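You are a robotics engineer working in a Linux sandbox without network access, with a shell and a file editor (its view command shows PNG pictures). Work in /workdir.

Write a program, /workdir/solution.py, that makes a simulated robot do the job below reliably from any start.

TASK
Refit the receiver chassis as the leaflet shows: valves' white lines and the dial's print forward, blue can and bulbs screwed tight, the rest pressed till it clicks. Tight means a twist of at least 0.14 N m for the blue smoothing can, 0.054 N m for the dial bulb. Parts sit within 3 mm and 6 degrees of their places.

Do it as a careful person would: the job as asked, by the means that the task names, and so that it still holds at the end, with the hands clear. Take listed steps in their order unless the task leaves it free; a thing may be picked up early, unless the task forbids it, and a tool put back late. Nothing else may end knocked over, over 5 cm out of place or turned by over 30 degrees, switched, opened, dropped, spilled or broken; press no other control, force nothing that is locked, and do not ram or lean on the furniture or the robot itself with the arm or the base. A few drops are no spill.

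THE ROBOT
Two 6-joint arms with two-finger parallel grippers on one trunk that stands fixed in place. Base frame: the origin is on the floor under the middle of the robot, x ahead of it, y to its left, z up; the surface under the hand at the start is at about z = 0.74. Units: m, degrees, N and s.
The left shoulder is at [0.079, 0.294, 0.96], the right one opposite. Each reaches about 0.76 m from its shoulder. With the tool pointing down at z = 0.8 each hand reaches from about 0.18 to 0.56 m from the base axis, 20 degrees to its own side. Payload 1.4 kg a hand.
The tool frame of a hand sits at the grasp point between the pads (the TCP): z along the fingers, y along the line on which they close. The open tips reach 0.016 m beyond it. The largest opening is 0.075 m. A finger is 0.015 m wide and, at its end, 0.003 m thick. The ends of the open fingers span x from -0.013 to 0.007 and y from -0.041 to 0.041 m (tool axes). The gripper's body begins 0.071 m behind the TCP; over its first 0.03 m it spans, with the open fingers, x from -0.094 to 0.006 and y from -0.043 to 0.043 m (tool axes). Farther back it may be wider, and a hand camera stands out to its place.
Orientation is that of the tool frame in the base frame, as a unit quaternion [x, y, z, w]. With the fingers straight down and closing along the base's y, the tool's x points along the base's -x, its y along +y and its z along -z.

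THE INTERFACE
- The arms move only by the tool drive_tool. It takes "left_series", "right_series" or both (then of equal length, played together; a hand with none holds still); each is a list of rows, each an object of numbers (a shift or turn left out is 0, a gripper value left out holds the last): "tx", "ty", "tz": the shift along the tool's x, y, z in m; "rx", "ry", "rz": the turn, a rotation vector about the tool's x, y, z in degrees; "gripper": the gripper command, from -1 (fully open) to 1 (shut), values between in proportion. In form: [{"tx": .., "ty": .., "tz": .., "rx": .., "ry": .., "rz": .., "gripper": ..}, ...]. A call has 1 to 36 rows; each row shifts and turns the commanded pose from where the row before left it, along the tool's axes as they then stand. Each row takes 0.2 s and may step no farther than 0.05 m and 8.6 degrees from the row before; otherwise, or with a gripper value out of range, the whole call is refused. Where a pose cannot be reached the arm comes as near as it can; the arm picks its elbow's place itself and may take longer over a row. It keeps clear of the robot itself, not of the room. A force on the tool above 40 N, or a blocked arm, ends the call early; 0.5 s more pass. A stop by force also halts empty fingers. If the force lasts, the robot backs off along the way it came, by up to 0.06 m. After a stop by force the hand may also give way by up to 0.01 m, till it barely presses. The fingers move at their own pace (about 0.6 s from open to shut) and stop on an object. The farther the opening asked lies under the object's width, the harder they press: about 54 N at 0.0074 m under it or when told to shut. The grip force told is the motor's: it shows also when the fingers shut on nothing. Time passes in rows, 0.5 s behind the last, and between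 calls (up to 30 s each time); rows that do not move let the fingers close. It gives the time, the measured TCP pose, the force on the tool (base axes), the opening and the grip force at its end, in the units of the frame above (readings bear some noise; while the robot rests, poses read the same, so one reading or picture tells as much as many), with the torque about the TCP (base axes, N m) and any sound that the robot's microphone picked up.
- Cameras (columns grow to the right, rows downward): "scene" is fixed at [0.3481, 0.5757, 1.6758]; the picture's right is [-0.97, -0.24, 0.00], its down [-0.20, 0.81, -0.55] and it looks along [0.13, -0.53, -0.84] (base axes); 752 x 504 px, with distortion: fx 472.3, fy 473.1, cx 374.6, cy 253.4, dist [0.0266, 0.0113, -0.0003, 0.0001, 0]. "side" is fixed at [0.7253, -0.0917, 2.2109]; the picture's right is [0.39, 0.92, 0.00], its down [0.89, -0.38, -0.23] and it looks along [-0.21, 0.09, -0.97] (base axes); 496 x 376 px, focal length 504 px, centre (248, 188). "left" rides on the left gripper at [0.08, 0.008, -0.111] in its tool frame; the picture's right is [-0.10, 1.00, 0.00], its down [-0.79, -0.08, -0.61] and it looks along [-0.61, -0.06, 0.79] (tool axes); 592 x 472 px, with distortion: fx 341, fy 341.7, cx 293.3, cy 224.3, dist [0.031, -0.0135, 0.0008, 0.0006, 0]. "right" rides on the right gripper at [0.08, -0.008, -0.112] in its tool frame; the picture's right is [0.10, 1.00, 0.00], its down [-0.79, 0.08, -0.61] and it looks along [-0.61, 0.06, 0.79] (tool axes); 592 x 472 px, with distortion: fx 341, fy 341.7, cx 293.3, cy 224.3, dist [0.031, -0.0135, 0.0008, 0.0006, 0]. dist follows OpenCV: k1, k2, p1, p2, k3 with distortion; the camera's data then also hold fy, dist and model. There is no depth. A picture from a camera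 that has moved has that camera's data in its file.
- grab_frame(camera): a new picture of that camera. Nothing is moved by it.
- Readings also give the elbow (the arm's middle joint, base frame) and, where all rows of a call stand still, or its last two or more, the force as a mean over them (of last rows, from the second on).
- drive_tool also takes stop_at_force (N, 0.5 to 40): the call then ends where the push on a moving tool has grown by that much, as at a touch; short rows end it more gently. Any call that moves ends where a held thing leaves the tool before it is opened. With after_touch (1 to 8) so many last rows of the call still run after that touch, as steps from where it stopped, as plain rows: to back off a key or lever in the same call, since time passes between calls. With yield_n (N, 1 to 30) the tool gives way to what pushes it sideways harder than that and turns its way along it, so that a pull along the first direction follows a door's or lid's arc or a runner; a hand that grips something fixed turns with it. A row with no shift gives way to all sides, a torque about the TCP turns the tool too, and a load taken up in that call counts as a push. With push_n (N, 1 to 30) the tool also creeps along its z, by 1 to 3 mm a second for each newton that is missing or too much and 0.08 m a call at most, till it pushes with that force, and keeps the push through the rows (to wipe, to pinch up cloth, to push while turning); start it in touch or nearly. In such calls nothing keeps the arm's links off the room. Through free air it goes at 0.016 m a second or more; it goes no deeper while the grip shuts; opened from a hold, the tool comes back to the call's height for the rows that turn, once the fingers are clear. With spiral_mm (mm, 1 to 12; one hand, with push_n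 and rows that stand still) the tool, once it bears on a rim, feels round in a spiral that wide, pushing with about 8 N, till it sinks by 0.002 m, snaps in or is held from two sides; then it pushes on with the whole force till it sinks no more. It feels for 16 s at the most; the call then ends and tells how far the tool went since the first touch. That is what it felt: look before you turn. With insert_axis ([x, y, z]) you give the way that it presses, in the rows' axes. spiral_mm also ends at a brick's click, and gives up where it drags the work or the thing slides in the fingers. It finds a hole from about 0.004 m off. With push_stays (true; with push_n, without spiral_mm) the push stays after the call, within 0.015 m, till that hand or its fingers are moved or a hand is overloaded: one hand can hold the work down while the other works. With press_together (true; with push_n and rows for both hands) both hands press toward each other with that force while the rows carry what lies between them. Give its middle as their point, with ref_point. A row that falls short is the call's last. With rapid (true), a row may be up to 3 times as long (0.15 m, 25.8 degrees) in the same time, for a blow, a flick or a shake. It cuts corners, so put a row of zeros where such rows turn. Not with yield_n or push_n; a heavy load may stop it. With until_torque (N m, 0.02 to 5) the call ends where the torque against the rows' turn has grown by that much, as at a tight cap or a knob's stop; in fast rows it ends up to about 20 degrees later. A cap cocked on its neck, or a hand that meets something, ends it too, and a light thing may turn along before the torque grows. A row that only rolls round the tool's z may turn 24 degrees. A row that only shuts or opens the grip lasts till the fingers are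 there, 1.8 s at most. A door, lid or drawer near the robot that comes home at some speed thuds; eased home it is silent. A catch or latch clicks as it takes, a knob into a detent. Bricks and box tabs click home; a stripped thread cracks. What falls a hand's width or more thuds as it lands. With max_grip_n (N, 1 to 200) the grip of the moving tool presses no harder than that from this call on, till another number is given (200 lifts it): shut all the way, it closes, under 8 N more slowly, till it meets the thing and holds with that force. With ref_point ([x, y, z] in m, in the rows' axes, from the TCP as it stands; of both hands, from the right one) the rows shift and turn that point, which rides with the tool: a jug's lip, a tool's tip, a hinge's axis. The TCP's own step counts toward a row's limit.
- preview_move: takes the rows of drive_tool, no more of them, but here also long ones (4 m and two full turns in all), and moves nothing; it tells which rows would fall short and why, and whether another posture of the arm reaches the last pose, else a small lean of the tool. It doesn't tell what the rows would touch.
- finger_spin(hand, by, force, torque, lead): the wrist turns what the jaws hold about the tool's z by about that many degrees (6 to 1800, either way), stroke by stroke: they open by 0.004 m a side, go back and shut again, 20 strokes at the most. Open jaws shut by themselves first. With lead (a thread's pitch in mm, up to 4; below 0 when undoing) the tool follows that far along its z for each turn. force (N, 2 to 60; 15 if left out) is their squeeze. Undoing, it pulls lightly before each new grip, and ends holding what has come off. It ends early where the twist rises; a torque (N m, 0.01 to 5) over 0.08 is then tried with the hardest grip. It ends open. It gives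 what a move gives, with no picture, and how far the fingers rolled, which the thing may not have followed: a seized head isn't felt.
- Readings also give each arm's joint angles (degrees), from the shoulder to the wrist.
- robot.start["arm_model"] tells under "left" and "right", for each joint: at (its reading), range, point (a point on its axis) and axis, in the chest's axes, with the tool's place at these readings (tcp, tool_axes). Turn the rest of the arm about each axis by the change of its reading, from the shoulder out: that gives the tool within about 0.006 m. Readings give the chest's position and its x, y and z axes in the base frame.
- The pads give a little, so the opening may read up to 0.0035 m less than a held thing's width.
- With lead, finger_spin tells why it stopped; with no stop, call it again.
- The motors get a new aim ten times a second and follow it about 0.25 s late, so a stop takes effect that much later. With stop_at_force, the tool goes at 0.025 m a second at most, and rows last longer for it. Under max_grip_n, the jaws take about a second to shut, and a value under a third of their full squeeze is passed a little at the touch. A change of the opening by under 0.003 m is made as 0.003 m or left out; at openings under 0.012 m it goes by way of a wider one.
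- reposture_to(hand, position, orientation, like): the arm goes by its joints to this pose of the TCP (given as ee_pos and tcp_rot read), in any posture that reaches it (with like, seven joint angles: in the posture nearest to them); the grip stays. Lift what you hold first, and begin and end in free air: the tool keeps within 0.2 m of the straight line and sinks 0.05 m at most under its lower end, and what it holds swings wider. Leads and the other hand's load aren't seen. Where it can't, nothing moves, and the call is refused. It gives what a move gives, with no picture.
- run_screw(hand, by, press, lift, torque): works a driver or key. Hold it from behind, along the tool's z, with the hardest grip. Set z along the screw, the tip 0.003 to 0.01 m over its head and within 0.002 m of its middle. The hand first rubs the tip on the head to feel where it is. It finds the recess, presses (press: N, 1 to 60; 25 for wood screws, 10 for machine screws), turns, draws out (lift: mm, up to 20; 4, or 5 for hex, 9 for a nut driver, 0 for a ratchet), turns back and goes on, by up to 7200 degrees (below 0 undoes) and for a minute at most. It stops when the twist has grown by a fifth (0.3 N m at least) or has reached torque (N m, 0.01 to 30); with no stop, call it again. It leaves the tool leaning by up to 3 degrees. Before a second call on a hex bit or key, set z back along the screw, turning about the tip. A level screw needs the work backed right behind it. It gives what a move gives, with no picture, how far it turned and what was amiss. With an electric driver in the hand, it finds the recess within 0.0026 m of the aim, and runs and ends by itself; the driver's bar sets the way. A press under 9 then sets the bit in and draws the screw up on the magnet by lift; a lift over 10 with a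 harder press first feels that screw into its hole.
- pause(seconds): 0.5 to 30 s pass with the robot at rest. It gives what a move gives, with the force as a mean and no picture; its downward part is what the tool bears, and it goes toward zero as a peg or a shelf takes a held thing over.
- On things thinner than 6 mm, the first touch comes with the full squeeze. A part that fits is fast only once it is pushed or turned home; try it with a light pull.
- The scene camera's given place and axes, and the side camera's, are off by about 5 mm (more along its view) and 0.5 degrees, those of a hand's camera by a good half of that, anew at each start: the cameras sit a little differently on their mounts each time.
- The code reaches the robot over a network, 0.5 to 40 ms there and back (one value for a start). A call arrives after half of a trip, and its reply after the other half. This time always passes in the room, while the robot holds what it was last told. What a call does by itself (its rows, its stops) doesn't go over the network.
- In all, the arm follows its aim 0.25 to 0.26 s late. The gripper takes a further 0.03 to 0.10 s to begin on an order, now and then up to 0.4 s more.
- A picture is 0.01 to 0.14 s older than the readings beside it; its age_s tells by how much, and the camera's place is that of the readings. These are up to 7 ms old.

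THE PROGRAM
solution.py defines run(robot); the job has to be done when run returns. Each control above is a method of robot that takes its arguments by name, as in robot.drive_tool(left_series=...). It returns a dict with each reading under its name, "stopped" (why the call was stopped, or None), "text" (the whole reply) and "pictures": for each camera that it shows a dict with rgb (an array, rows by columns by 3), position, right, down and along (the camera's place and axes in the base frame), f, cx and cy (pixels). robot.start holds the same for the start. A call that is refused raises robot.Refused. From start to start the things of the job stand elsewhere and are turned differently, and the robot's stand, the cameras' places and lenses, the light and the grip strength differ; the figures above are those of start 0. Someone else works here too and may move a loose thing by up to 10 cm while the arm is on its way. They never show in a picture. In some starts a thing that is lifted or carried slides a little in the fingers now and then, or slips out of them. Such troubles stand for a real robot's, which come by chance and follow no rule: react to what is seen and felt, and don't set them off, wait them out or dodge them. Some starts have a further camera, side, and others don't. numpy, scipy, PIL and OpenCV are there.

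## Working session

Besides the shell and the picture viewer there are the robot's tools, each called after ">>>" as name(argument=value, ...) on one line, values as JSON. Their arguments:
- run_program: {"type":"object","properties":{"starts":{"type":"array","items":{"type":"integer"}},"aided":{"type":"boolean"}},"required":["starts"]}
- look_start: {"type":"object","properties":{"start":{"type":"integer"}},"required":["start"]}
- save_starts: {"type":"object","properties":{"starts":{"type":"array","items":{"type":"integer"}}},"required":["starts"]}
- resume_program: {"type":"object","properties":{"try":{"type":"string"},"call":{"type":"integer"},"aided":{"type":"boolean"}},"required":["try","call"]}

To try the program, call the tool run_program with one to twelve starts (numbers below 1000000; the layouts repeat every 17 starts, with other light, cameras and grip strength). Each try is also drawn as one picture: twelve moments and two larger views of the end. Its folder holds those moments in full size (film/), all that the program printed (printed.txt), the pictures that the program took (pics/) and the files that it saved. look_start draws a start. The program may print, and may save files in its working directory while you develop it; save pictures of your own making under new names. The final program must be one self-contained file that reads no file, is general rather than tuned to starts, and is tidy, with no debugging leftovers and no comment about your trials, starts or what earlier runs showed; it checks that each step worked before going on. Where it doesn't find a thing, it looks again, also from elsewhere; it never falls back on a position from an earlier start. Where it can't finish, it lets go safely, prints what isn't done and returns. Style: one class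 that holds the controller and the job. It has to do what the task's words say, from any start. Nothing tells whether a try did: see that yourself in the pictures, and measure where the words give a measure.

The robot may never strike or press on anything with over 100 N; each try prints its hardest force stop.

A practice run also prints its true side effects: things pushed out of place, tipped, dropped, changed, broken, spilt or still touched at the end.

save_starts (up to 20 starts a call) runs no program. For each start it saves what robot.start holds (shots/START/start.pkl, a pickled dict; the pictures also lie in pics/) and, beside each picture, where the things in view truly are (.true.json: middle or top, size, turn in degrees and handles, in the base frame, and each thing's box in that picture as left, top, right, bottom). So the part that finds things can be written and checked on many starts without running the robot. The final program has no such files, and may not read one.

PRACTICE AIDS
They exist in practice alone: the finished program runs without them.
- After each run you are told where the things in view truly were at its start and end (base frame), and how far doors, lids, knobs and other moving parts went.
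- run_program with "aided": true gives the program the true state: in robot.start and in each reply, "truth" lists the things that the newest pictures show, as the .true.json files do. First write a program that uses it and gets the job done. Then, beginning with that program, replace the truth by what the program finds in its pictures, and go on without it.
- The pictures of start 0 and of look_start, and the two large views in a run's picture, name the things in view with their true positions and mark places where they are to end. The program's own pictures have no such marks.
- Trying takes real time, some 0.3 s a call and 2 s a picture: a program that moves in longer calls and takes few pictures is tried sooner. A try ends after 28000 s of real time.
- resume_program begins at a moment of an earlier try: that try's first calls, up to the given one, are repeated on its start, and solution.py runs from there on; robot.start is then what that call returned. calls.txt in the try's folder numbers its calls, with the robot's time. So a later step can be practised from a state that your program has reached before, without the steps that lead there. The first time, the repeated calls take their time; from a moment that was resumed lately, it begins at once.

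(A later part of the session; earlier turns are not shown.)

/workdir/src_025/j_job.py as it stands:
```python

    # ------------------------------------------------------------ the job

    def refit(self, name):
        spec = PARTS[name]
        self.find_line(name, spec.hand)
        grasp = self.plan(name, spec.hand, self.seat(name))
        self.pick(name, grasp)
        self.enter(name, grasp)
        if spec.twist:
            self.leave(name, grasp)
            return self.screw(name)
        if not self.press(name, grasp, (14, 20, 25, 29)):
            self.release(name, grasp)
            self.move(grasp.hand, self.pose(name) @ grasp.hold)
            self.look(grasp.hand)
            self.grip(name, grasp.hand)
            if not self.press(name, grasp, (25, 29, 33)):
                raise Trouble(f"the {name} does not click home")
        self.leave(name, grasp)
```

View /workdir/v/a.png

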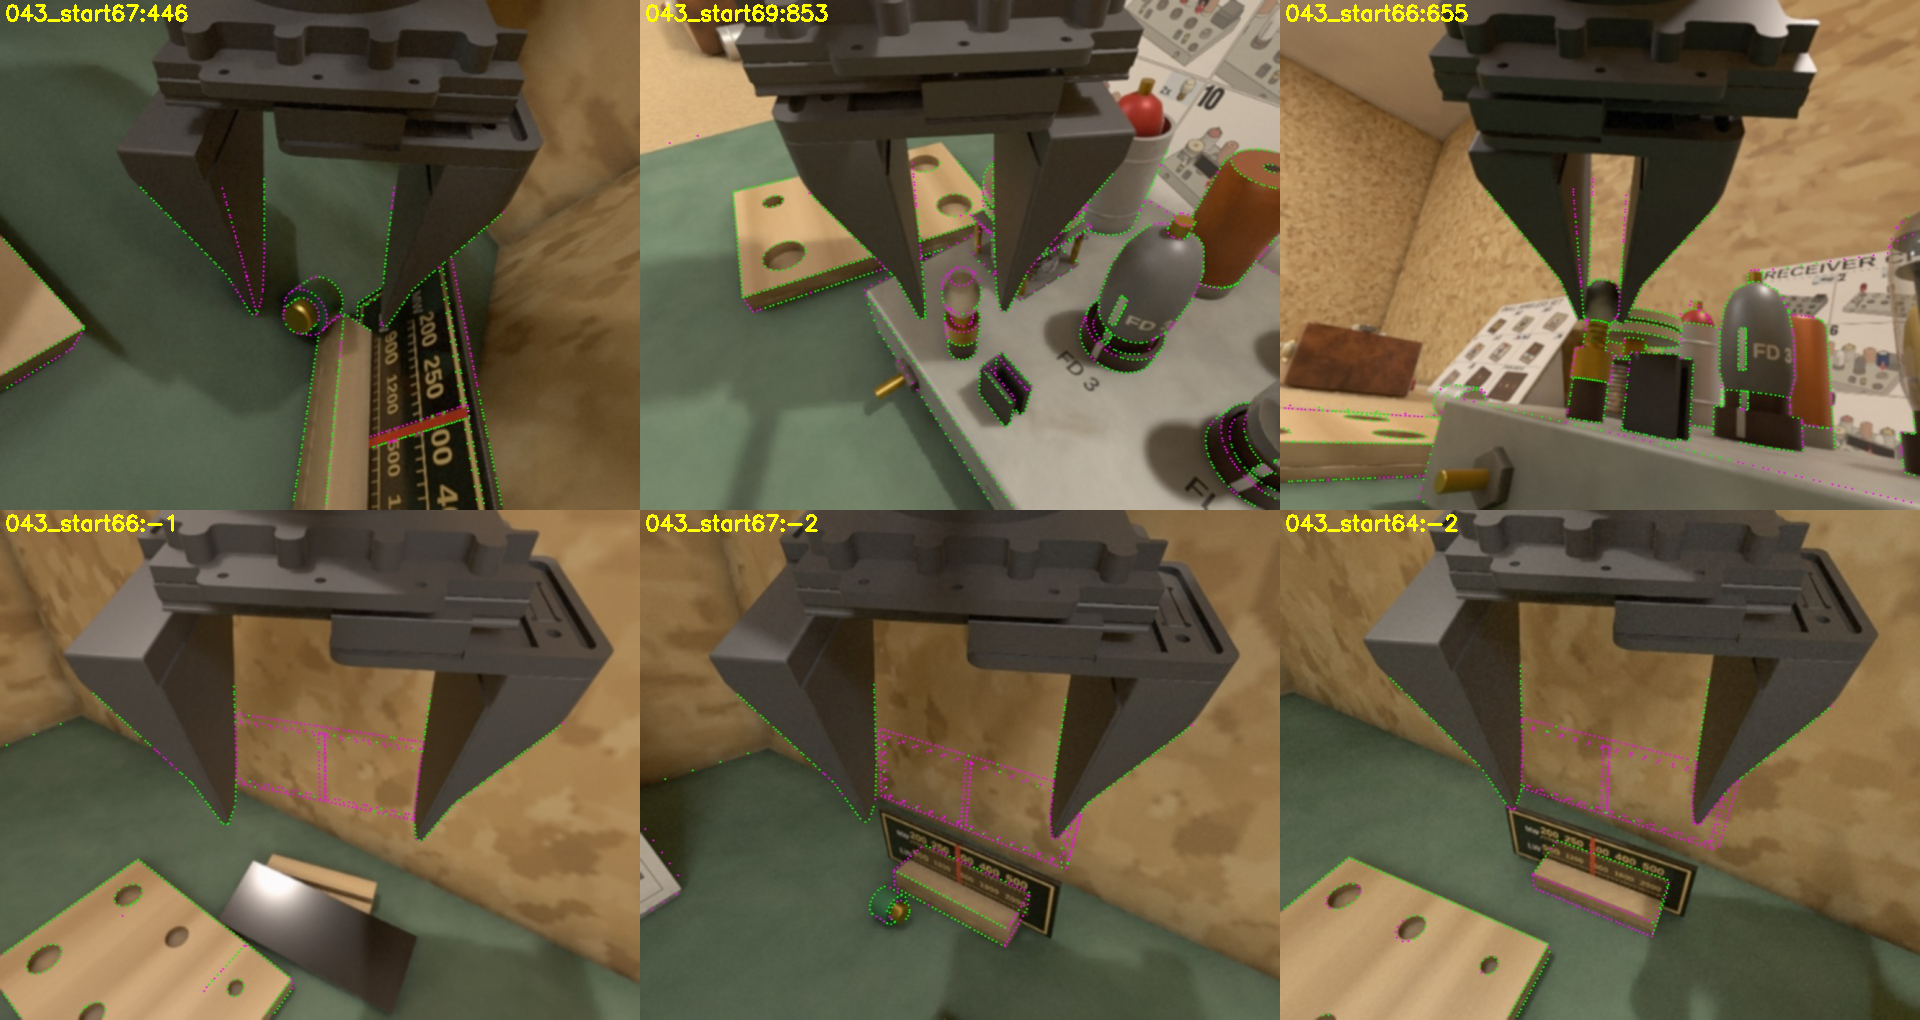

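```bash
cd /workdir && wc -l src/* && cat src/c0_head.py src/b_models.py
```

```text
  543 src/a_geom.py
  271 src/b_models.py
   44 src/c0_head.py
  152 src/c_track.py
  133 src/d_move.py
  100 src/e_look.py
  197 src/f_find.py
  107 src/g_plan.py
  222 src/h_work.py
   90 src/j_job.py
    4 src/zz_run.txt
 1863 total


class Trouble(Exception):
    """A step did not work out."""


class Halted(Trouble):
    """An arm did not get to where it was sent."""


class ChassisRefit:
    """Sees the bench, drives both arms and fits the parts in the leaflet's order."""

    def __init__(self, robot):
        self.robot = robot
        self.nodes, self.arms, self.cov = {}, {}, np.zeros((0, 0))
        self.done, self.threaded, self.missed, self.astray, self.hunted = set(), set(), set(), set(), set()
        self.sounds, self.entered, self.grasp = "", None, None
        self.unread = {name for name in PARTS if "valve" in name}
        self.seats = {name: spec.seat for name, spec in PARTS.items()}
        start = robot.start
        chest = frame(np.array(start["chest axes"]).T, start["chest position"])
        self.add("bench", None, level((0.6, 0, TABLE_Z)), BENCH, (10, 10, 0, 0, 0, 0.5))
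        self.fixed = [camera for camera in ("scene", "side") if camera in start["pictures"]]
        for camera in self.fixed:
            view = make_view(start["pictures"][camera], camera)
            self.add(view.camera, None, view.pose, spread=(4, 4, 7, 0.4, 0.4, 0.4))
        for hand in HANDS:
            arm = self.arms[hand] = make_arm(start["arm_model"][hand], chest)
            arm.slot, arm.errors = self.new_slot(len(ARM_SPREAD)), ARM_ERRORS.copy()
            self.cov[arm.slot, arm.slot] = np.diag(ARM_SPREAD ** 2)
            arm.aim = arm.read = reading(start, hand)
            arm.mount = inv(arm.read) @ make_view(start["pictures"][hand], hand).pose
            arm.holds, arm.droop, arm.doubt = None, np.zeros(6), 1.0
            self.add(hand + " flange", hand, np.eye(4), spread=(1.2, 1.2, 1.2, 0.2, 0.2, 0.2))
            self.add(hand + " hand", hand + " flange", np.eye(4), PALM, PLAY)
            self.add(hand + " camera", hand + " hand", arm.mount, spread=(2.5, 2.5, 3, 0.3, 0.3, 0.3))
        for name, spec in FIXTURES.items():
            self.add(name, None, NOWHERE, spec.shape)
            for child, hole in RACKS.get(name, {}).items():
                self.add(child, name, level(np.r_[hole, HOLE_FLOOR] * MM), self.shape_of(child),
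                         (0.6, 0.6, 0, 0.5, 0.5, 0))
        self.take(start)



# ---------------------------------------------------------------- what the things look like
# Sizes in mm. Every thing has its origin under its middle, x to its back, y to the left.

STEEL, BROWN, IVORY, ZINC = (150, 148, 138), (50, 26, 18), (215, 208, 188), (95, 88, 78)
BRASS, BLACK, MAT, WOOD = (165, 118, 25), (32, 31, 29), (65, 95, 68), (175, 132, 88)
COPPER, BLUE, GREEN, CREAM = (170, 70, 25), (35, 58, 135), (35, 95, 55), (225, 200, 150)
TIN, RED, GOLD, GREY = (175, 172, 160), (185, 28, 22), (170, 128, 32), (118, 116, 114)
GRIPPER, BACKDROP = (45, 43, 40), (175, 155, 125)

TABLE_Z = 0.74
DECK, BACK_ROW, MIDDLE_ROW, FRONT_ROW = 42, 58.7, -9.3, -71.3


def white_line(top):
    return [block(IVORY, (-15.5, -15.3), (-1.55, 1.55), (25.8, top)),
            block(IVORY, (-13.2, -13), (-1.55, 1.55), (11, 17.8))]


def valve(colour, height):
    return [lathe(BROWN, [(0, 0), (12.9, 0), (12.9, 17.8, colour), (14.9, 25.8), (15.25, height / 2 + 6),
                          (13.7, height - 19.7), (10.1, height - 10.8), (3.2, height - 6.2, BRASS),
                          (3.2, height - 0.4), (0, height - 0.4)])] + white_line(height - 31)


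GLASS_VALVE = [lathe(BROWN, [(0, 0), (12.9, 0), (12.9, 17.8), (0, 17.8)]),
               lathe((110, 105, 92), [(12.9, 17.8), (14.9, 25.8), (15.25, 52), (14.4, 77), (0, 77)], trust=0),
               lathe((75, 68, 60), [(14.4, 77), (12.3, 84), (7, 90), (0, 92)], trust=0.5, shiny=True)] + white_line(67)
SCREEN = [lathe(TIN, [(20.1, 0), (20.1, 62), (17.4, 62, (70, 68, 62)), (17.4, 0)], shiny=True)]
COIL_CAN = [lathe(BROWN, [(0, 0), (7.7, 0), (9.7, 2), (9.7, 9, COPPER), (16.7, 9.2), (16.7, 63), (15, 66),
                          (3, 66, BLACK), (0, 66)])]
BLUE_CAN = [lathe(ZINC, [(0, 0), (6.5, 0), (8.5, 2), (8.5, 9.5, BLUE), (15.8, 9.7), (15.8, 67),
                         (13, 70, STEEL), (0, 70)])]
DRUM = [lathe(BRASS, [(0, 0), (5.5, 0), (6, 0.5), (6, 11.7, CREAM), (25, 11.7), (25, 16.8, BLACK), (25, 18.8, CREAM),
                      (25, 23.8), (5.8, 23.8, BRASS), (0, 23.8)])]
PLUG = [lathe(BRASS, [(0, 0), (5, 0), (7, 2), (7, 8.3, GREEN), (10.8, 8.3), (10.8, 24), (9.8, 25), (0, 25)])]
BULB = [lathe(BRASS, [(0, 0), (1.5, 0), (4.6, 3.2), (4.6, 14), (0, 14)]),
        lathe((195, 190, 175), [(5.1, 14), (7.7, 19), (7.3, 26.7), (4.5, 31), (0, 31)], shiny=True)]
DIAL = [block((24, 26, 20), (-2, 2), (-74.8, 74.8), (0, 56)), block(RED, (-2.4, -2.2), (-2, 2), (2, 54)),
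        *(block(GOLD, (-2.2, -2), (y - 0.9, y + 0.9), (2.4, 53.6), trust=0.5) for y in (-70.3, 70.3)),
        *(block(GOLD, (-2.2, -2), (-69.4, 69.4), (z - 0.9, z + 0.9), trust=0.3) for z in (3.3, 52.7))]
STAND = [block(WOOD, (-19.8, 19.8), (-50, 50), (0, 17.7))]
LEAFLET = [hull((205, 190, 165),
                [(x, y, z) for y in (-212, 212) for x, z in ((0, 2), (3, 0), (146, 262), (149, 260))], 0.3)]
BENCH = [block(MAT, (-400, 400), (-480, 480), (-1, 0), trust=0.15),
         block(WOOD, (-700, 420), (-900, -472), (0, 700), trust=0)]


def part(shape, hand, seat, rest, rim, width, grip, pad=4, over=0, keyed=False, clicks=True, twist=0.0,
         turns=np.arange(-180, 180, 7.5), skews=(0,), backs=(0,)):
    opening, leans, endwise = max(width + 14, 28) * MM, range(0, 75, 5), False
    return Data(**locals())


# The leaflet's steps, in their order. seat: where the part's foot ends on the chassis; rest and
# rim: the heights at which it stands loosely and at which it enters; width and grip: across the
# jaws, and the height to hold it at; pad: how far beyond the TCP it is held; over: how far it
# slides down a valve before it enters; twist: the torque that counts as tight.
PARTS = {
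    "gold valve": part(valve(GOLD, 82), "left", (BACK_ROW, -2, 42.3), 50.5, 54, 30.5, 44, keyed=True),
    "red valve": part(valve(RED, 82), "left", (BACK_ROW, 128, 42.3), 50.5, 54, 30.5, 44, keyed=True),
    "first screen": part(SCREEN, "left", (BACK_ROW, 128, 42), 44, 54, 40, 46, over=72),
    "second screen": part(SCREEN, "left", (BACK_ROW, -2, 42), 44, 54, 40, 46, over=72),
    "first coil can": part(COIL_CAN, "right", (BACK_ROW, 63, 42.5), 44, 52, 33.5, 52),
    "second coil can": part(COIL_CAN, "right", (BACK_ROW, -67.1, 42.5), 44, 52, 33.5, 52),
    "black valve": part(valve(BLACK, 86), "left", (MIDDLE_ROW, -66, 42.3), 50.5, 54, 30.5, 46, keyed=True),
    "glass valve": part(GLASS_VALVE, "left", (MIDDLE_ROW, -2, 42.3), 50.5, 54, 30.5, 50, keyed=True),
    "grey valve": part(valve(GREY, 74), "left", (MIDDLE_ROW, 62, 42.3), 50.5, 54, 30.5, 40, keyed=True),
    "blue can": part(BLUE_CAN, "right", (MIDDLE_ROW, -130, 42.7), 48, 53, 31.6, 56, twist=0.14),
    "tuning drum": part(DRUM, "left", (MIDDLE_ROW, 128, 71), 72, 82, 50, 20, pad=9),
    "voltage plug": part(PLUG, "right", (FRONT_ROW, -142, 42), 44, 51, 21.4, 20, pad=12),
    "first bulb": part(BULB, "right", (FRONT_ROW, 102, 56), 59.5, 66.5, 15, 23, pad=10, twist=0.054),
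    "second bulb": part(BULB, "right", (FRONT_ROW, -102, 56), 59.5, 66.5, 15, 23, pad=10, twist=0.054),
    "dial glass": part(DIAL, "right", (-73.3, 0, 42), 42, 66, 4, 49, keyed=True, clicks=False, turns=(-90, 90),
                       skews=range(-20, 21, 4), backs=(0, 35)),
}

# The racks, and the places (mm) of the holes that are cut in them for the parts.
RACKS = {
    "valve tray": {"gold valve": (-64, -33), "red valve": (0, -33), "black valve": (64, -33),
                   "tuning drum": (-64, 33), "grey valve": (0, 33), "glass valve": (64, 33)},
    "can tray": {"second bulb": (-64, -33), "blue can": (0, -33), "second coil can": (64, -33),
                 "first bulb": (-64, 33), "voltage plug": (0, 33), "first coil can": (64, 33)},
    "dial stand": {"dial glass": (0, 0)},
}
HOLE_FLOOR = 6
SCREW_GRIP = 42  # N: the pads slip before a thread can strip
SLIDE, SWIVEL = (2, 0.3, 7, 0.5, 1, 0.5), (3, 0.3, 7, 1, 7, 1)  # mm and degrees: how a part may shift between the pads
SCREENS = ["first screen", "second screen"]
HANDY_SPOTS = ((0.32, 0.05), (0.3, 0.13), (0.32, -0.05))  # where both arms reach the mat with ease
NOWHERE = level((0, 0, -500))


def tray_shape(rack):
    shape = [block(WOOD, (-92, 92), (-60, 60), (0, 15))]
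    for name, hole in RACKS[rack].items():
        radius = PARTS[name].shape[0].rz[2, 0] / MM + 1
        shape.append(lathe((110, 78, 45), [(radius, 15.1), (0, 15.1)], hole + (0,), trust=0.7))
    return shape


def chassis_shape():
    def ring(colour, name, outer, inner, top, floor=()):
        profile = [(outer, DECK), (outer, top), (inner + 1.3, top), (inner, top - 1.3), (inner, DECK + 0.2), *floor]
        return lathe(colour, profile, PARTS[name].seat[:2] + (0,))

    tuner = (MIDDLE_ROW, 128, 0)
    shape = [block(STEEL, (-94, 94), (-161.5, 161.5), (4.2, DECK), trust=0.5),
             block((125, 112, 95), (-22, 22), (-22, 22), (69.3, 70.8), tuner),
             block((80, 75, 65), (-22, 22), (-22, 22), (DECK, 43.5), tuner, trust=0.3),
             lathe((70, 65, 60), [(17, DECK), (17, 69.3)], tuner, trust=0),
             lathe(BRASS, [(2.9, 70.8), (2.9, 81.1), (1.9, 82.1), (0, 82.1)], tuner),
             block(BLACK, (33.9, 87.4), (-157.9, -104.3), (47.9, 73.7)),
             block(BLACK, (38, 83.4), (-154, -108.3), (73.7, 88), trust=0),
             ring(ZINC, "blue can", 14.9, 8.2, 52.9), ring(BROWN, "voltage plug", 12.8, 7.7, 51)]
    shape += [ring(BROWN, name, 16.9, 13.5, 53.8, [(0, DECK + 0.2)]) for name in PARTS if "valve" in name]
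    shape += [ring(IVORY, name, 17, 9.8, 51.7) for name in PARTS if "coil" in name]
    for side in (1, -1):
        shape.append(lathe(BROWN, [(6.7, DECK), (6.7, 55.8, BRASS), (7.5, 55.8), (7.5, 66.6),
                                   (4.7, 66.6, BROWN), (4.7, 55.8), (0, 55.8)], (FRONT_ROW, side * 102, 0)))
        shape += [block(BLACK, (face * 2.8, face * 5.4), (side * 62.1, side * 79.5), (DECK, 65.9), (-73.3, 0, 0))
                  for face in (1, -1)]
    return shape


def finger_shape(side):
    tip = [(3.7, 0.2, 15.7), (-7.1, 0.2, 17.2), (3.7, 2.6, 15.7), (-7.1, 2.6, 17.2)]
    knuckle = [(3.7, 0.2, -11), (3.7, 7.4, -11), (-19.3, 0.2, 4.2), (-19.3, 4.2, 4.2)]
    root = [(3.7, 24.3, -51.6), (-54.9, 0.2, -51.6), (-54.9, 20, -51.6), (3.7, 0.2, -51.6)]
    return [hull(GRIPPER, np.array(tip + knuckle) * [1, side, 1]),
            hull(GRIPPER, np.array(knuckle + root) * [1, side, 1]),
            block(GRIPPER, (-70, 4), (0, side * 25), (-70, -50), trust=0)]


CHASSIS = chassis_shape()
PALM = [block(GRIPPER, (-94, 7), (-50, 50), (-110, -59), trust=0)]
LIMB = [block(GRIPPER, (-60, 60), (-60, 60), (-60, 60), trust=0)]
FINGERS = {side: finger_shape(side) for side in (1, -1)}


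def fixture(shape, hands, xs, ys, yaws=(0, -22, 22)):
    return Data(shape=shape, hands=hands, places=[level((x, y, TABLE_Z), yaw) for yaw in yaws for y in ys for x in xs])


# What stands on the bench, which hands look at it, and the middles of the fields in which it is sought.
FIXTURES = {
    "chassis": fixture(CHASSIS, HANDS, (0.57, 0.39, 0.75), (0, -0.18, 0.18)),
    "leaflet": fixture(LEAFLET, (), (0.75,), (0, -0.18, 0.18)),
    "valve tray": fixture(tray_shape("valve tray"), ("left",), (0.52, 0.34, 0.7), (0.2, 0.38)),
    "first screen": fixture(SCREEN, ("left",), (0.52, 0.34, 0.7), (0.38, 0.2, 0.02), (0,)),
    "second screen": fixture(SCREEN, ("left",), (0.52, 0.34, 0.7), (0.38, 0.2, 0.02), (0,)),
    "can tray": fixture(tray_shape("can tray"), ("right",), (0.52, 0.34, 0.7), (-0.2, -0.38)),
    "dial stand": fixture(STAND, ("right",), (0.52, 0.34, 0.7), (-0.38, -0.2), range(-135, -20, 22)),
}
FIELD = (35, 35, 0, 0, 0, 4)  # mm and degrees: the spread of one such field
POSTURES = [(0, 0), (180, 0), *itertools.product((40, 70, 90, 110), range(0, 360, 20))]  # tilt and yaw after a fall


# ---------------------------------------------------------------- room and stray things

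def outline_points(shape, every):
    return np.vstack([solid.edges[::every, :3] for solid in shape])


FINGER_POINTS = np.vstack([outline_points(FINGERS[1][:1], 5), outline_points(FINGERS[1][1:], 10)])
BODY_POINTS = np.vstack([
    outline_points(PALM + [block(GRIPPER, (-78, -10), (-34, 34), (-200, -110))], 14),
    outline_points([block(GRIPPER, (-10, 85), (-10, 10), (-127, -117))], 9),
    carry(frame(rot((0, -38 * DEG, 0)), np.array([88, 0, -121]) * MM),
          outline_points([block(GRIPPER, (-13, 13), (-21, 21), (-13, 13))], 5))])


def hand_points(gap):
    """Points on the hand and its camera, for keeping clear of things."""
    finger = FINGER_POINTS + [0, gap / 2, 0]
    return np.vstack([finger, finger * [1, -1, 1], BODY_POINTS])


def distance_to(solid, points):
    if solid.planes is not None:
        beyond = points @ solid.planes[:, :3].T + solid.planes[:, 3]
    else:
        ends = np.vstack([solid.rz, solid.rz + solid.run])
        x, y, z = (points - solid.at).T
        beyond = np.c_[np.hypot(x, y) - ends[:, 0].max(), z - ends[:, 1].max(), ends[:, 1].min() - z]
    return length(np.maximum(beyond, 0)) + np.minimum(beyond.max(1), 0)


def clearance(obstacles, points, enough=0.05):
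    """The least distance from the points to the obstacles (shape, inverse pose)."""
    for shape, back in obstacles:
        local = carry(back, points)
        for solid in shape:
            near = local[length(local - solid.centre) < solid.reach + max(enough, 0)]
            if len(near):
                enough = min(enough, distance_to(solid, near).min())
    return enough


def hold_on(spec, lean, turn, back=0):
    """The tool's pose against a part that it holds, so many mm short of its middle."""
    jaws = rot((spec.endwise * np.pi / 2, 0, 0)) @ leaning(0, lean)
    pads = level(UP * spec.grip * MM, turn) @ frame(jaws, (-back * MM, 0, 0))
    return pads @ level(np.array([4, 0, -spec.pad]) * MM)


def ways_to_hold(spec, pose):
    """The usual way for a part that stands. For one that lies: across it, end to end, or askew."""
    if tilt_of(pose) < 25:
        return [spec]
    half = middle_of(spec.shape)[2] / MM
    ways = [{"grip": spec.grip * share} for share in (1, 0.65, 0.3)]
    if half < 35.5:
        ways.append({"grip": half, "endwise": True, "leans": (90, -90), "opening": min(2 * half + 14, 75) * MM})
    ways += [{"grip": half * share, "skews": (-15, 15, -30, 30), "opening": min(spec.opening + 0.016, 0.075)}
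             for share in (1.5, 0.6)]
    lying = {**vars(spec), "pad": max(spec.pad + 2, 11), "skews": (0,), "leans": sorted(range(-150, 155, 10), key=abs)}
    return [Data(**{**lying, **way}) for way in ways]


def swivelled(pose, spec, degrees):
    """A part's pose when skew jaws have turned it about the spot that they shut on."""
    spot = carry(pose, UP * spec.grip * MM)
    return level(spot, degrees) @ shifted(pose, -spot)


def is_tight(twists, wanted):
    """Whether the twists read show more than friction can feign: once far more than wanted, or lastingly more."""
    grown = np.array(twists[-5:]) - min(np.median(twists), 0.12)
    return grown[-1] > 1.7 * wanted + 0.05 or grown.sum() / 5 > wanted + 0.035


def middle_of(shape):
    return UP * outline_points(shape, 4)[:, 2].max() / 2


def tipped(shape, middle, tilt, yaw):
    """The pose of a thing with its middle at a point and its top tilted toward the heading yaw."""
    return level(middle, yaw) @ frame(rot((0, tilt * DEG, 0))) @ level(-middle_of(shape))


def resting(shape, spot, tilt, yaw):
    """The pose of a tilted thing that rests on a spot."""
    pose = tipped(shape, spot, tilt, yaw)
    return shifted(pose, UP * (spot[2] - carry(pose, outline_points(shape, 4))[:, 2].min()))


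def likeliest(views, shape, poses, shifts):
    """Each pose at the shift that suits the studied views best, the best first. Things mostly stand or lie level."""
    found = []
    for pose in poses:
        worth = np.mean([likeness(view, shape, pose, shifts) for view in views], 0)
        worth -= 20 * np.maximum(TABLE_Z - 0.002 - carry(pose, outline_points(shape, 4))[:, 2].min() - shifts[:, 2], 0)
        usual = np.interp(tilt_of(pose), (0, 15, 65, 83, 93, 105, 150, 180), (1, 0, 0, 1, 1, 0, 0, -1))
        pose = shifted(pose, shifts[worth.argmax()])
        found.append(Data(worth=worth.max() + 0.06 * usual, pose=pose, middle=carry(pose, middle_of(shape))))
    return sorted(found, key=lambda guess: -guess.worth)


def pinned_down(views, shape, middle):
    """How a thing lies that several studied views show near a point."""
    for shifts in (lattice((35, 35, 49), 7), lattice((9, 9, 9), 3)):
        guesses = likeliest(views, shape, [tipped(shape, middle, *posture) for posture in POSTURES], shifts)
        middle = guesses[0].middle
    guesses = guesses[:12] + likeliest(views, shape, [tipped(shape, middle, 0, 0)], lattice((12, 12, 12), 2))
    for angle, step in ((8, 2), (5, 1.5), (3, 1)):
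        nods = [frame(rot(axis * angle * DEG / MM), middle_of(shape)) @ level(-middle_of(shape))
                for axis in lattice((1, 1, 0), 1)]
        guesses = [likeliest(views, shape, guess.pose @ nods, lattice([step] * 3, step))[0] for guess in guesses]
    return max(guesses, key=lambda guess: guess.worth)
```

```bash
cd /workdir && cat src/g_plan.py
```

```text
    # ------------------------------------------------------------ choosing a grasp

    def seat(self, name, yaw=0.0, height=None):
        """Where a part belongs, or that place at another height over the chassis' foot (mm)."""
        x, y, z = self.seats[name]
        return self.pose("chassis") @ level(np.array([x, y, z if height is None else height]) * MM, yaw)

    def nearer_hand(self, pose):
        return min(HANDS, key=lambda hand: length(pose[:3, 3] - self.arms[hand].points[0]))

    def ease(self, hand, pose, rise, points, obstacles, at_tips=0.006):
        """How well the hand can work from this pose up: 1 with reach and room to spare, below 0 not."""
        arm = self.arms[hand]
        aside = abs(wrap(heading_of(pose[:, 1]) - 90 - heading_of(pose[:3, 3] - arm.points[0])))
        if solve_arm(arm, pose)[1] < -10:
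            return -2.0
        aim = self.aim_for(hand, pose) @ inv(nudge(arm.droop))
        reach = min(solve_arm(arm, shifted(aim, UP * up))[1] for up in (0, rise)) / 10
        if reach < -0.5:
            return reach
        tips = length(points * [1, 0, 1]) < 0.025
        room = min(clearance(obstacles, carry(pose, points[tips]), at_tips) / at_tips,
                   clearance(obstacles, carry(pose, points[~tips]), 0.011) / 0.011, self.elbow_room(hand, pose) / 0.01)
        return min(reach, room) + 0.1 * min(max(reach, room), 1) - 0.1 - aside / 900

    def plan(self, name, spec, hand, goal, keyed, rise):
        """The most upright hold of this kind on a part that suits both where it is and where it goes."""
        source, turns, points = self.pose(name), np.array(spec.turns), hand_points(spec.opening)
        ease = partial(self.ease, hand, points=points, obstacles=self.obstacles(but=[name]),
                       at_tips=0.0025 if tilt_of(source) > 25 else 0.006)
        best, takeable = Data(worth=-np.inf, ease=-np.inf), -np.inf
        for lean, skew, back in itertools.product(spec.leans, spec.skews, spec.backs):
            cost = abs(lean) / 150 + abs(skew) / 70 + back / 200
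            if best.worth > 1 - cost:
                continue
            holds = np.array([hold_on(spec, lean, turn, back) for turn in turns])
            tools = swivelled(source, spec, skew) @ holds
            taking = np.array([ease(tool, 0.04) for tool in tools])
            if skew and tilt_of(source) > 25:
                for k in np.flatnonzero(taking > -0.5):
                    taking[k] -= 2 * (clearance([(spec.shape, inv(source))], carry(tools[k], points)) < 0.002)
            takeable = max(takeable, taking.max())
            if taking.max() - cost < best.worth:
                continue
            putting = np.array([ease(goal @ hold, rise) for hold in holds])
            hidden = np.maximum(np.abs(turns) - 45, 0) / 150 * ("valve" in name)  # its line should face the camera
            take, put = taking.argmax(), putting.argmax()
            if keyed:
                take = put = (np.minimum(taking, putting) - hidden).argmax()
            least = min(taking[take], putting[put])
            if least - cost - keyed * hidden[take] > best.worth:
                best = Data(worth=least - cost - keyed * hidden[take], ease=least, hand=hand, hold=holds[take],
                            yaw=turns[put] - turns[take], skew=skew, spec=spec)
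        best.takeable = takeable
        return best

    def plan_fitting(self, name):
        """The best hold that takes a part straight to its place."""
        spec = ways_to_hold(PARTS[name], self.pose(name))[0]
        plan = partial(self.plan, name, spec, goal=self.seat(name), keyed=spec.keyed,
                       rise=(spec.rim + spec.over - spec.seat[2] + 10) * MM)
        own = plan(spec.hand)
        return own if own.ease > 0.1 else max(own, plan(other_than(spec.hand)), key=lambda grasp: grasp.ease)

    def plan_changing(self, name):
        """A hold that brings an awkward part to a free spot on the mat near the robot: standing, with
        its line the right way if that can be done, or else lying so that it can be taken well next."""
        spec, pose = PARTS[name], self.pose(name)
        shoulder, obstacles = self.arms[spec.hand].points[0], self.obstacles(but=[name, "bench"])
        spots = [np.array([x, y * np.sign(shoulder[1]), TABLE_Z]) for x, y in HANDY_SPOTS]
        spots.sort(key=lambda spot: -clearance(obstacles, spot[None], 0.07))
        outward, lying = heading_of(spots[0] - shoulder), tilt_of(pose) > 25
        keyed = spec.keyed and not lying
        turn = 170 if name in self.unread else wrap(outward + 25 - yaw_of(pose))
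        goals = [level(spot, yaw_of(pose) + turn * share)
                 for share in ((1, 0.6, 0.3) if keyed else (0,)) for spot in spots[:2] if spec.shape is not BULB]
        if lying or not goals:
            goals += [resting(spec.shape, spots[0], 90, outward + aside) for aside in (0, 180, 60, -60)]
        best = Data(ease=-np.inf)
        for way in ways_to_hold(spec, pose):
            for goal in goals:
                grasp = self.plan(name, way, self.nearer_hand(pose), goal, keyed, 0.03)
                if grasp.ease > best.ease + 0.08:
                    best, grasp.goal = grasp, goal @ level((0, 0, 0), grasp.yaw)
                if best.ease > 0.3:
                    return best
                if grasp.takeable < max(best.ease + 0.08, -0.2):
                    break
        if best.ease < -0.2:
            raise Trouble(f"the {name} lies where the fingers cannot take it")
        return best

    def plan_turning(self, name):
        """The hold on a screwed part from which the nearer hand can turn it well and far clockwise."""
        spec, place = PARTS[name], self.seat(name)
        hand = self.nearer_hand(place)
        ease = partial(self.ease, hand, points=hand_points(spec.opening), obstacles=self.obstacles(but=[name]))
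        best = Data(worth=-np.inf)
        for lean in range(0, 55, 5):
            worth = [ease(place @ hold_on(spec, lean, turn), 0.01) for turn in spec.turns]
            for steps in range(4, 25):
                span = np.min([np.roll(worth, k) for k in range(steps + 1)], 0) - 2.5 / steps - lean / 150
                if span.max() > best.worth:
                    best = Data(worth=span.max(), hand=hand, hold=hold_on(spec, lean, spec.turns[span.argmax()]), yaw=0,
                                skew=0, spec=spec, sweep=7.5 * steps)
        return best
```

```bash
cd /workdir && cat src/h_work.py
```

```text
    # ------------------------------------------------------------ taking a part

    def expect(self, view, name):
        """Insist that a thing shows where the picture should show it, or else what it stands in."""
        parent = self.nodes[name].parent
        faint = not parent and name in self.missed & self.hunted  # missed, yet found again: it may lie in shadow
        if view.seen.get(name, view.seen.get(parent, 1)) < 0.2 and not faint:
            self.missed.add(parent or name)
            if name in PARTS and name not in FIXTURES and view.seen.get(parent, 0 if parent else 1) > 0.4:
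                self.astray.add(name)
            raise Trouble(f"the {name} is not where it was")
        return view

    def check_around(self, view, name):
        """Before going down among things: the one wanted is there, and no other has been moved."""
        for moved in self.expect(view, name).missing - self.missed:
            self.missed.add(moved)
            raise Trouble(f"the {moved} is not where it was")
        return view

    def find_line(self, name):
        """Look at a standing valve from several sides till its white line shows."""
        hand = self.nearer_hand(self.pose(name))
        for swing in (0, 50, -50, 90, -90):
            if name in self.unread and tilt_of(self.pose(name)) < 25:
                self.park(other_than(hand))
                self.read_line(self.expect(self.face(hand, self.middle(name), swing), name), name)

    def approach(self, name, grasp):
        """Bring the open fingers down around a part."""
        spec, hand = grasp.spec, grasp.hand

        def tool():
            return swivelled(self.pose(name), spec, grasp.skew) @ grasp.hold

        self.park(other_than(hand))
        self.travel(hand, shifted(tool(), UP * max(0.045, TABLE_Z + 0.11 - tool()[2, 3])), spec.opening)
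        self.check_around(self.look(hand), name)
        for allowed in (1.2, 1.6, 2, 3, 4):
            self.move(hand, tool())
            self.expect(self.look(hand), name)
            if apart(self.pose(hand + " hand"), tool())[0] < allowed * (2 - spec.pad / 10):
                return
        raise Trouble(f"the fingers do not get to the {name}")

    def grip(self, name, hand, force=200):
        spec = PARTS[name]
        self.set_gap(hand, 0, force)
        self.add(name, hand + " hand", inv(self.pose(hand + " hand")) @ self.pose(name), self.shape_of(name))
        local = self.nodes[name].local
        local[1, 3] -= carry(local, UP * self.pivot(name)[2, 3])[1]
        self.loosen(name, (1, 0.7, 1, 1.5, 1.5, 2.5 * spec.keyed), self.pivot(name))
        self.arms[hand].holds = name
        self.check_grip(hand)

    def check_grip(self, hand):
        arm = self.arms[hand]
        if arm.holds and arm.gap < 0.55 * PARTS[arm.holds].width * MM:
            name, arm.holds = arm.holds, None
            self.add(name, None, self.pose(name), PARTS[name].shape)
            self.astray.add(name)
            raise Trouble(f"the {name} is not in the fingers")

    def pick(self, name, grasp):
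        """Take a part up from where it stands."""
        hand, rack = grasp.hand, self.nodes[name].parent
        self.approach(name, grasp)
        self.grasp, grasp.rack, grasp.origin = grasp, rack, self.nodes[name].local
        if rack in RACKS:  # skew jaws turn the rack a little as they shut
            self.nodes[rack].local = self.nodes[rack].local @ level((0, 0, 0), grasp.skew)
        elif grasp.skew:
            self.nodes[name].local = swivelled(grasp.origin, grasp.spec, grasp.skew)
        self.grip(name, hand)
        if rack in RACKS:
            self.loosen(rack, np.array([1.5, 1.5, 0, 0, 0, 1]) * (1 + abs(grasp.skew) / 6))
        rise = 0.028 + PARTS[name].over * MM * (self.height_of(name) > DECK - 10)
        self.move(hand, shifted(self.pose(hand + " hand"), UP * rise), step=0.005)
        view = self.look(hand)
        if "valve" in name and name not in self.unread:
            self.read_line(view, name)

    def set_down(self, name, hand, parent, local):
        """Put the held part down gently, in a rack or on the mat, and draw back."""
        arm = self.arms[hand]
        for go, height in ((self.travel, 0.04), (self.move, 0.012), (self.move, 0.004)):
            go(hand, self.carrying(name, shifted(self.pose(parent) @ local, UP * height)))
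            self.look(hand)
        fall = self.middle(name)[2] - carry(self.pose(parent) @ local, middle_of(PARTS[name].shape))[2]
        self.drive(hand, shaken(arm, straight(arm.aim, shifted(arm.aim, -UP * (fall + 0.004)), 0.002)))
        self.add(name, parent, local, self.shape_of(name), (3, 3, 1, 1, 1, 2))
        arm.holds = None
        self.set_gap(hand, self.grasp.spec.opening)
        self.move(hand, shifted(self.pose(hand + " hand"), UP * 0.05))
        if self.look(hand).seen.get(name, 1) < 0.2 or tilt_of(local) > 25:  # it may have toppled or rolled
            self.astray.add(name)

    def release(self, name, grasp):
        """Open the fingers on a part that stands in its place on the chassis."""
        spec, height = PARTS[name], max(self.height_of(name), PARTS[name].seat[2])
        self.add(name, "chassis", inv(self.pose("chassis")) @ self.seat(name, grasp.yaw, height), spec.shape,
                 (0.5, 0.5, 1.5, 1, 1, 2 * spec.keyed))
        self.arms[grasp.hand].holds = self.entered = None
        self.set_gap(grasp.hand, spec.opening)

    def leave(self, name, grasp):
        """Let go of a part in its place, draw back and see that it stands there."""
        self.release(name, grasp)
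        self.loosen("chassis", (0.3, 0.3, 0, 0, 0, 0.1))
        self.move(grasp.hand, shifted(self.pose(grasp.hand + " hand"), UP * 0.03))
        self.expect(self.look(grasp.hand), name)

    # ------------------------------------------------------------ fitting a part

    def carrying(self, name, pose):
        """The hand's pose that puts the held part at this pose."""
        return pose @ inv(self.nodes[name].local)

    def off_seat(self, name):
        """Where a part's foot is against its place, in mm along the chassis' axes."""
        return carry(inv(self.seat(name)), self.pose(name)[:3, 3]) / MM

    def height_of(self, name):
        return PARTS[name].seat[2] + self.off_seat(name)[2]

    def second_look(self, name, grasp):
        """Let the other hand's camera tell what the holding hand's own cannot: how far off the part is."""
        other = other_than(grasp.hand)
        self.loosen(name, (1.5, 0, 1.5, 0, 2.5, 0), self.pivot(name))
        view = self.face(other, carry(self.pose(name), UP * 0.01), 15 if other == "left" else -15)
        self.check_around(view, "chassis")
        self.park(other)

    def line_up(self, name, grasp, height, aside=(0, 0), slack=1):
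        """Bring the held part's foot over its place, at this height."""
        for allowed in (0.7, 0.9, 1.2, 1.5, 2):
            goal = self.seat(name, 0, height) @ level(np.r_[aside, 0] * MM, grasp.yaw)
            self.move(grasp.hand, self.carrying(name, goal))
            self.expect(self.look(grasp.hand), "chassis")
            if length(self.off_seat(name)[:2] - aside) < allowed * slack:
                break

    def pushes(self, name, hand, base, forces, ahead=0):
        """The aims that make the hand, standing at the motor pose base, push its part
        straight down, along a line so many mm ahead of the part's axis."""
        point = carry(base @ self.nodes[name].local @ self.pivot(name), (ahead * MM, 0, 0))
        return [loaded(self.arms[hand], base, -UP * force, point) for force in forces]

    def enter(self, name, grasp):
        """Carry the held part over and set it into its opening with a light push."""
        spec, hand = PARTS[name], grasp.hand
        arm, node, aside = self.arms[hand], self.nodes[name], np.zeros(2)
        self.travel(hand, self.carrying(name, self.seat(name, grasp.yaw, spec.rim + spec.over + 22)))
        view = self.check_around(self.look(hand), "chassis")
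        if "chassis" not in view.seen or spec.shape is DIAL or apart(node.local, inv(grasp.hold))[0] > 5:
            self.second_look(name, grasp)
        if spec.over:
            self.line_up(name, grasp, spec.rim + spec.over - 8, slack=3)
        self.sounds = ""
        for attempt in range(6):
            self.line_up(name, grasp, spec.rim + 5, aside, 3 if spec.over else 1)
            base = shifted(arm.aim, -UP * (self.height_of(name) - max(spec.rest, spec.rim - 9)) * MM)
            jiggle = shaken(arm, self.pushes(name, hand, base, (0.5, 1, 2)))
            self.drive(hand, straight(arm.aim, base, 0.002) + [base] + jiggle)
            held, self.entered = node.local, name
            self.loosen(name, (0.5, 0, 1, 0, 2.5, 0), self.pivot(name))
            self.expect(self.look(hand), "chassis")
            sunk = spec.rim - self.height_of(name) > np.clip(0.4 * (spec.rim - spec.rest), 1.4, 3)
            if "snap" in self.sounds or (sunk and length(self.off_seat(name)[:2]) < 6):
                node.local = held
                return
            aside, self.entered = np.clip(aside - 0.6 * self.off_seat(name)[:2], -3, 3), None
            if attempt % 2:
                self.move(hand, self.carrying(name, self.seat(name, grasp.yaw, spec.rim + 15)))
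                self.second_look(name, grasp)
        raise Trouble(f"the {name} does not go into its place")

    def press(self, name, grasp, peaks):
        """Push the held part straight down, in ever firmer strokes; True once it is home."""
        spec, hand, heights = PARTS[name], grasp.hand, [np.inf]
        base = self.aim_for(hand, self.carrying(name, self.seat(name, grasp.yaw)))
        push = partial(self.pushes, name, hand, eased(self.arms[hand], base, (base @ self.nodes[name].local)[:3, 3], 1))
        for peak in peaks:
            rocking = np.array([0, -1, -1, 0, 1, 1, 0]) * (peak - 18) / 2.5 if peak > 25 else np.zeros(3)
            self.drive(hand, push(np.arange(3, peak, 3)) + [push([peak], ahead)[0] for ahead in rocking]
                       + push(np.r_[np.arange(peak, 0, -3.5), 0.5]))
            if "snap" in self.sounds:
                return True
            if not spec.clicks:
                self.expect(self.look(hand), "chassis")
                heights.append(self.off_seat(name)[2])
                if heights[-2] - 0.8 < heights[-1] < 3:  # it is down, and a firmer push sinks it no more
                    return True
        return False

    def screw(self, name):
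        """Turn a part in, stroke by stroke, till the twist has grown by well over what counts as tight."""
        spec, grasp = PARTS[name], self.plan_turning(name)
        hand, twists = grasp.hand, [0.05]
        self.nodes[name].local[:3, :3] = np.eye(3)
        self.approach(name, grasp)
        for turned in np.arange(0, 1800, grasp.sweep):
            self.grasp, self.entered = grasp, name
            self.grip(name, hand, SCREW_GRIP)
            height = np.clip(self.height_of(name), spec.seat[2], spec.rest)
            down = height < spec.seat[2] + 2 or turned > 900
            yaws = np.linspace(0, -grasp.sweep, int(grasp.sweep / 6) + 2)
            way = [self.aim_for(hand, self.carrying(name, self.seat(name, yaw, height))) for yaw in yaws]
            way = [self.pushes(name, hand, aim, [2])[0] for aim in way]
            for piece in np.array_split(way, len(way) // 6 if down else 1):
                self.drive(hand, [*piece, piece[-1], piece[-1]])
                twists.append(self.reply[hand + "_ft_torque"][2])
                if down and is_tight(twists, spec.twist):
                    return grasp
            self.release(name, grasp)
            way = [self.aim_for(hand, self.seat(name, yaw, height - 0.6) @ grasp.hold) for yaw in yaws[::-1]]
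            self.settle(hand, way[-1:], before=way[:-1])
            self.expect(self.look(hand), name)
            if apart(self.pose(hand + " hand"), self.pose(name) @ grasp.hold)[0] > 2:
                self.move(hand, self.pose(name) @ grasp.hold)
        self.threaded.discard(name)
        raise Trouble(f"the {name} does not get tight")
```

```bash
cd /workdir && cat src/j_job.py
```

```text
    # ------------------------------------------------------------ the job

    def fetch(self, name):
        """Find a part and take it in a hold that suits its place, if need be by way of the mat."""
        if not self.known("chassis"):
            raise Trouble("the chassis is nowhere to be seen")
        for _ in range(6):
            if name in self.astray or not self.known(name):
                self.hunt(name)
            self.find_line(name)
            if name not in self.unread:
                grasp = self.plan_fitting(name)
                if grasp.ease > (-0.3 if PARTS[name].shape is DIAL else 0.1):
                    return self.pick(name, grasp)
            grasp = self.plan_changing(name)
            self.pick(name, grasp)
            self.set_down(name, grasp.hand, None, grasp.goal)
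        raise Trouble(f"the {name} cannot be brought into a fitting hold")

    def press_home(self, name, grasp):
        """Press a part till it clicks, if need be with a new grip that lets it straighten itself."""
        if self.press(name, grasp, (14, 20, 25, 29)):
            return grasp
        self.release(name, grasp)
        self.move(grasp.hand, self.pose(name) @ grasp.hold)
        self.look(grasp.hand)
        self.grip(name, grasp.hand)
        self.entered = name
        if self.press(name, grasp, (25, 29, 33)):
            return grasp
        self.astray |= self.hunted & {name}  # it may be the wrong way up
        if name == SCREENS[0]:  # the screens look alike, but each fits only its own valve
            self.seats.update(zip(SCREENS, [self.seats[screen] for screen in SCREENS[::-1]]))
        raise Trouble(f"the {name} does not click home")

    def refit(self, name):
        """Take a part on from wherever it is now till it is fast in its place."""
        spec = PARTS[name]
        self.threaded -= self.astray
        if name not in self.threaded:
            if not any(arm.holds for arm in self.arms.values()):
                self.fetch(name)
            self.enter(name, self.grasp)
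            if spec.twist:
                self.threaded.add(name)
                self.leave(name, self.grasp)
        grasp = self.screw(name) if spec.twist else self.press_home(name, self.grasp)
        self.done.add(name)
        self.leave(name, grasp)

    def draw_back(self):
        """Leave a part that stands in its opening there, and lift both hands clear of everything."""
        for hand, arm in self.arms.items():
            self.hold_still(hand)
            arm.droop, arm.doubt = np.zeros(6), 1.0
            with suppress(Trouble):
                if arm.holds and self.entered:
                    self.release(arm.holds, self.grasp)
                pose = self.pose(hand + " hand")
                lowest = carry(pose, self.carried_points(hand, arm.gap))[:, 2].min()
                if lowest < TABLE_Z + 0.14:
                    self.move(hand, shifted(pose, UP * (TABLE_Z + 0.15 - lowest)), step=0.008)
        self.entered = None

    def see_through(self, name):
        """Carry out one step of the leaflet, taking stock afresh after each mishap; True if it is done."""
        self.missed, mishaps = set(), Counter()
        while sum(mishaps.values()) < 10 and 4 not in mishaps.values():
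            try:
                if mishaps or not self.known("chassis"):
                    self.survey(self.missed)
                if name not in self.done:
                    self.refit(name)
                break
            except (Trouble, self.robot.Refused) as trouble:
                print(f"At the {name}: {trouble}.")
                mishaps[str(trouble)] += 1
                self.draw_back()
        return name in self.done

    def run(self):
        finished = all(self.see_through(name) for name in PARTS)
        for hand, arm in self.arms.items():
            with suppress(Trouble, self.robot.Refused):
                if arm.holds:
                    self.set_down(arm.holds, hand, self.grasp.rack, self.grasp.origin)
                self.park(hand)
        print("The chassis is refitted." if finished else
              "Not done: " + ", ".join(name for name in PARTS if name not in self.done) + ".")
```

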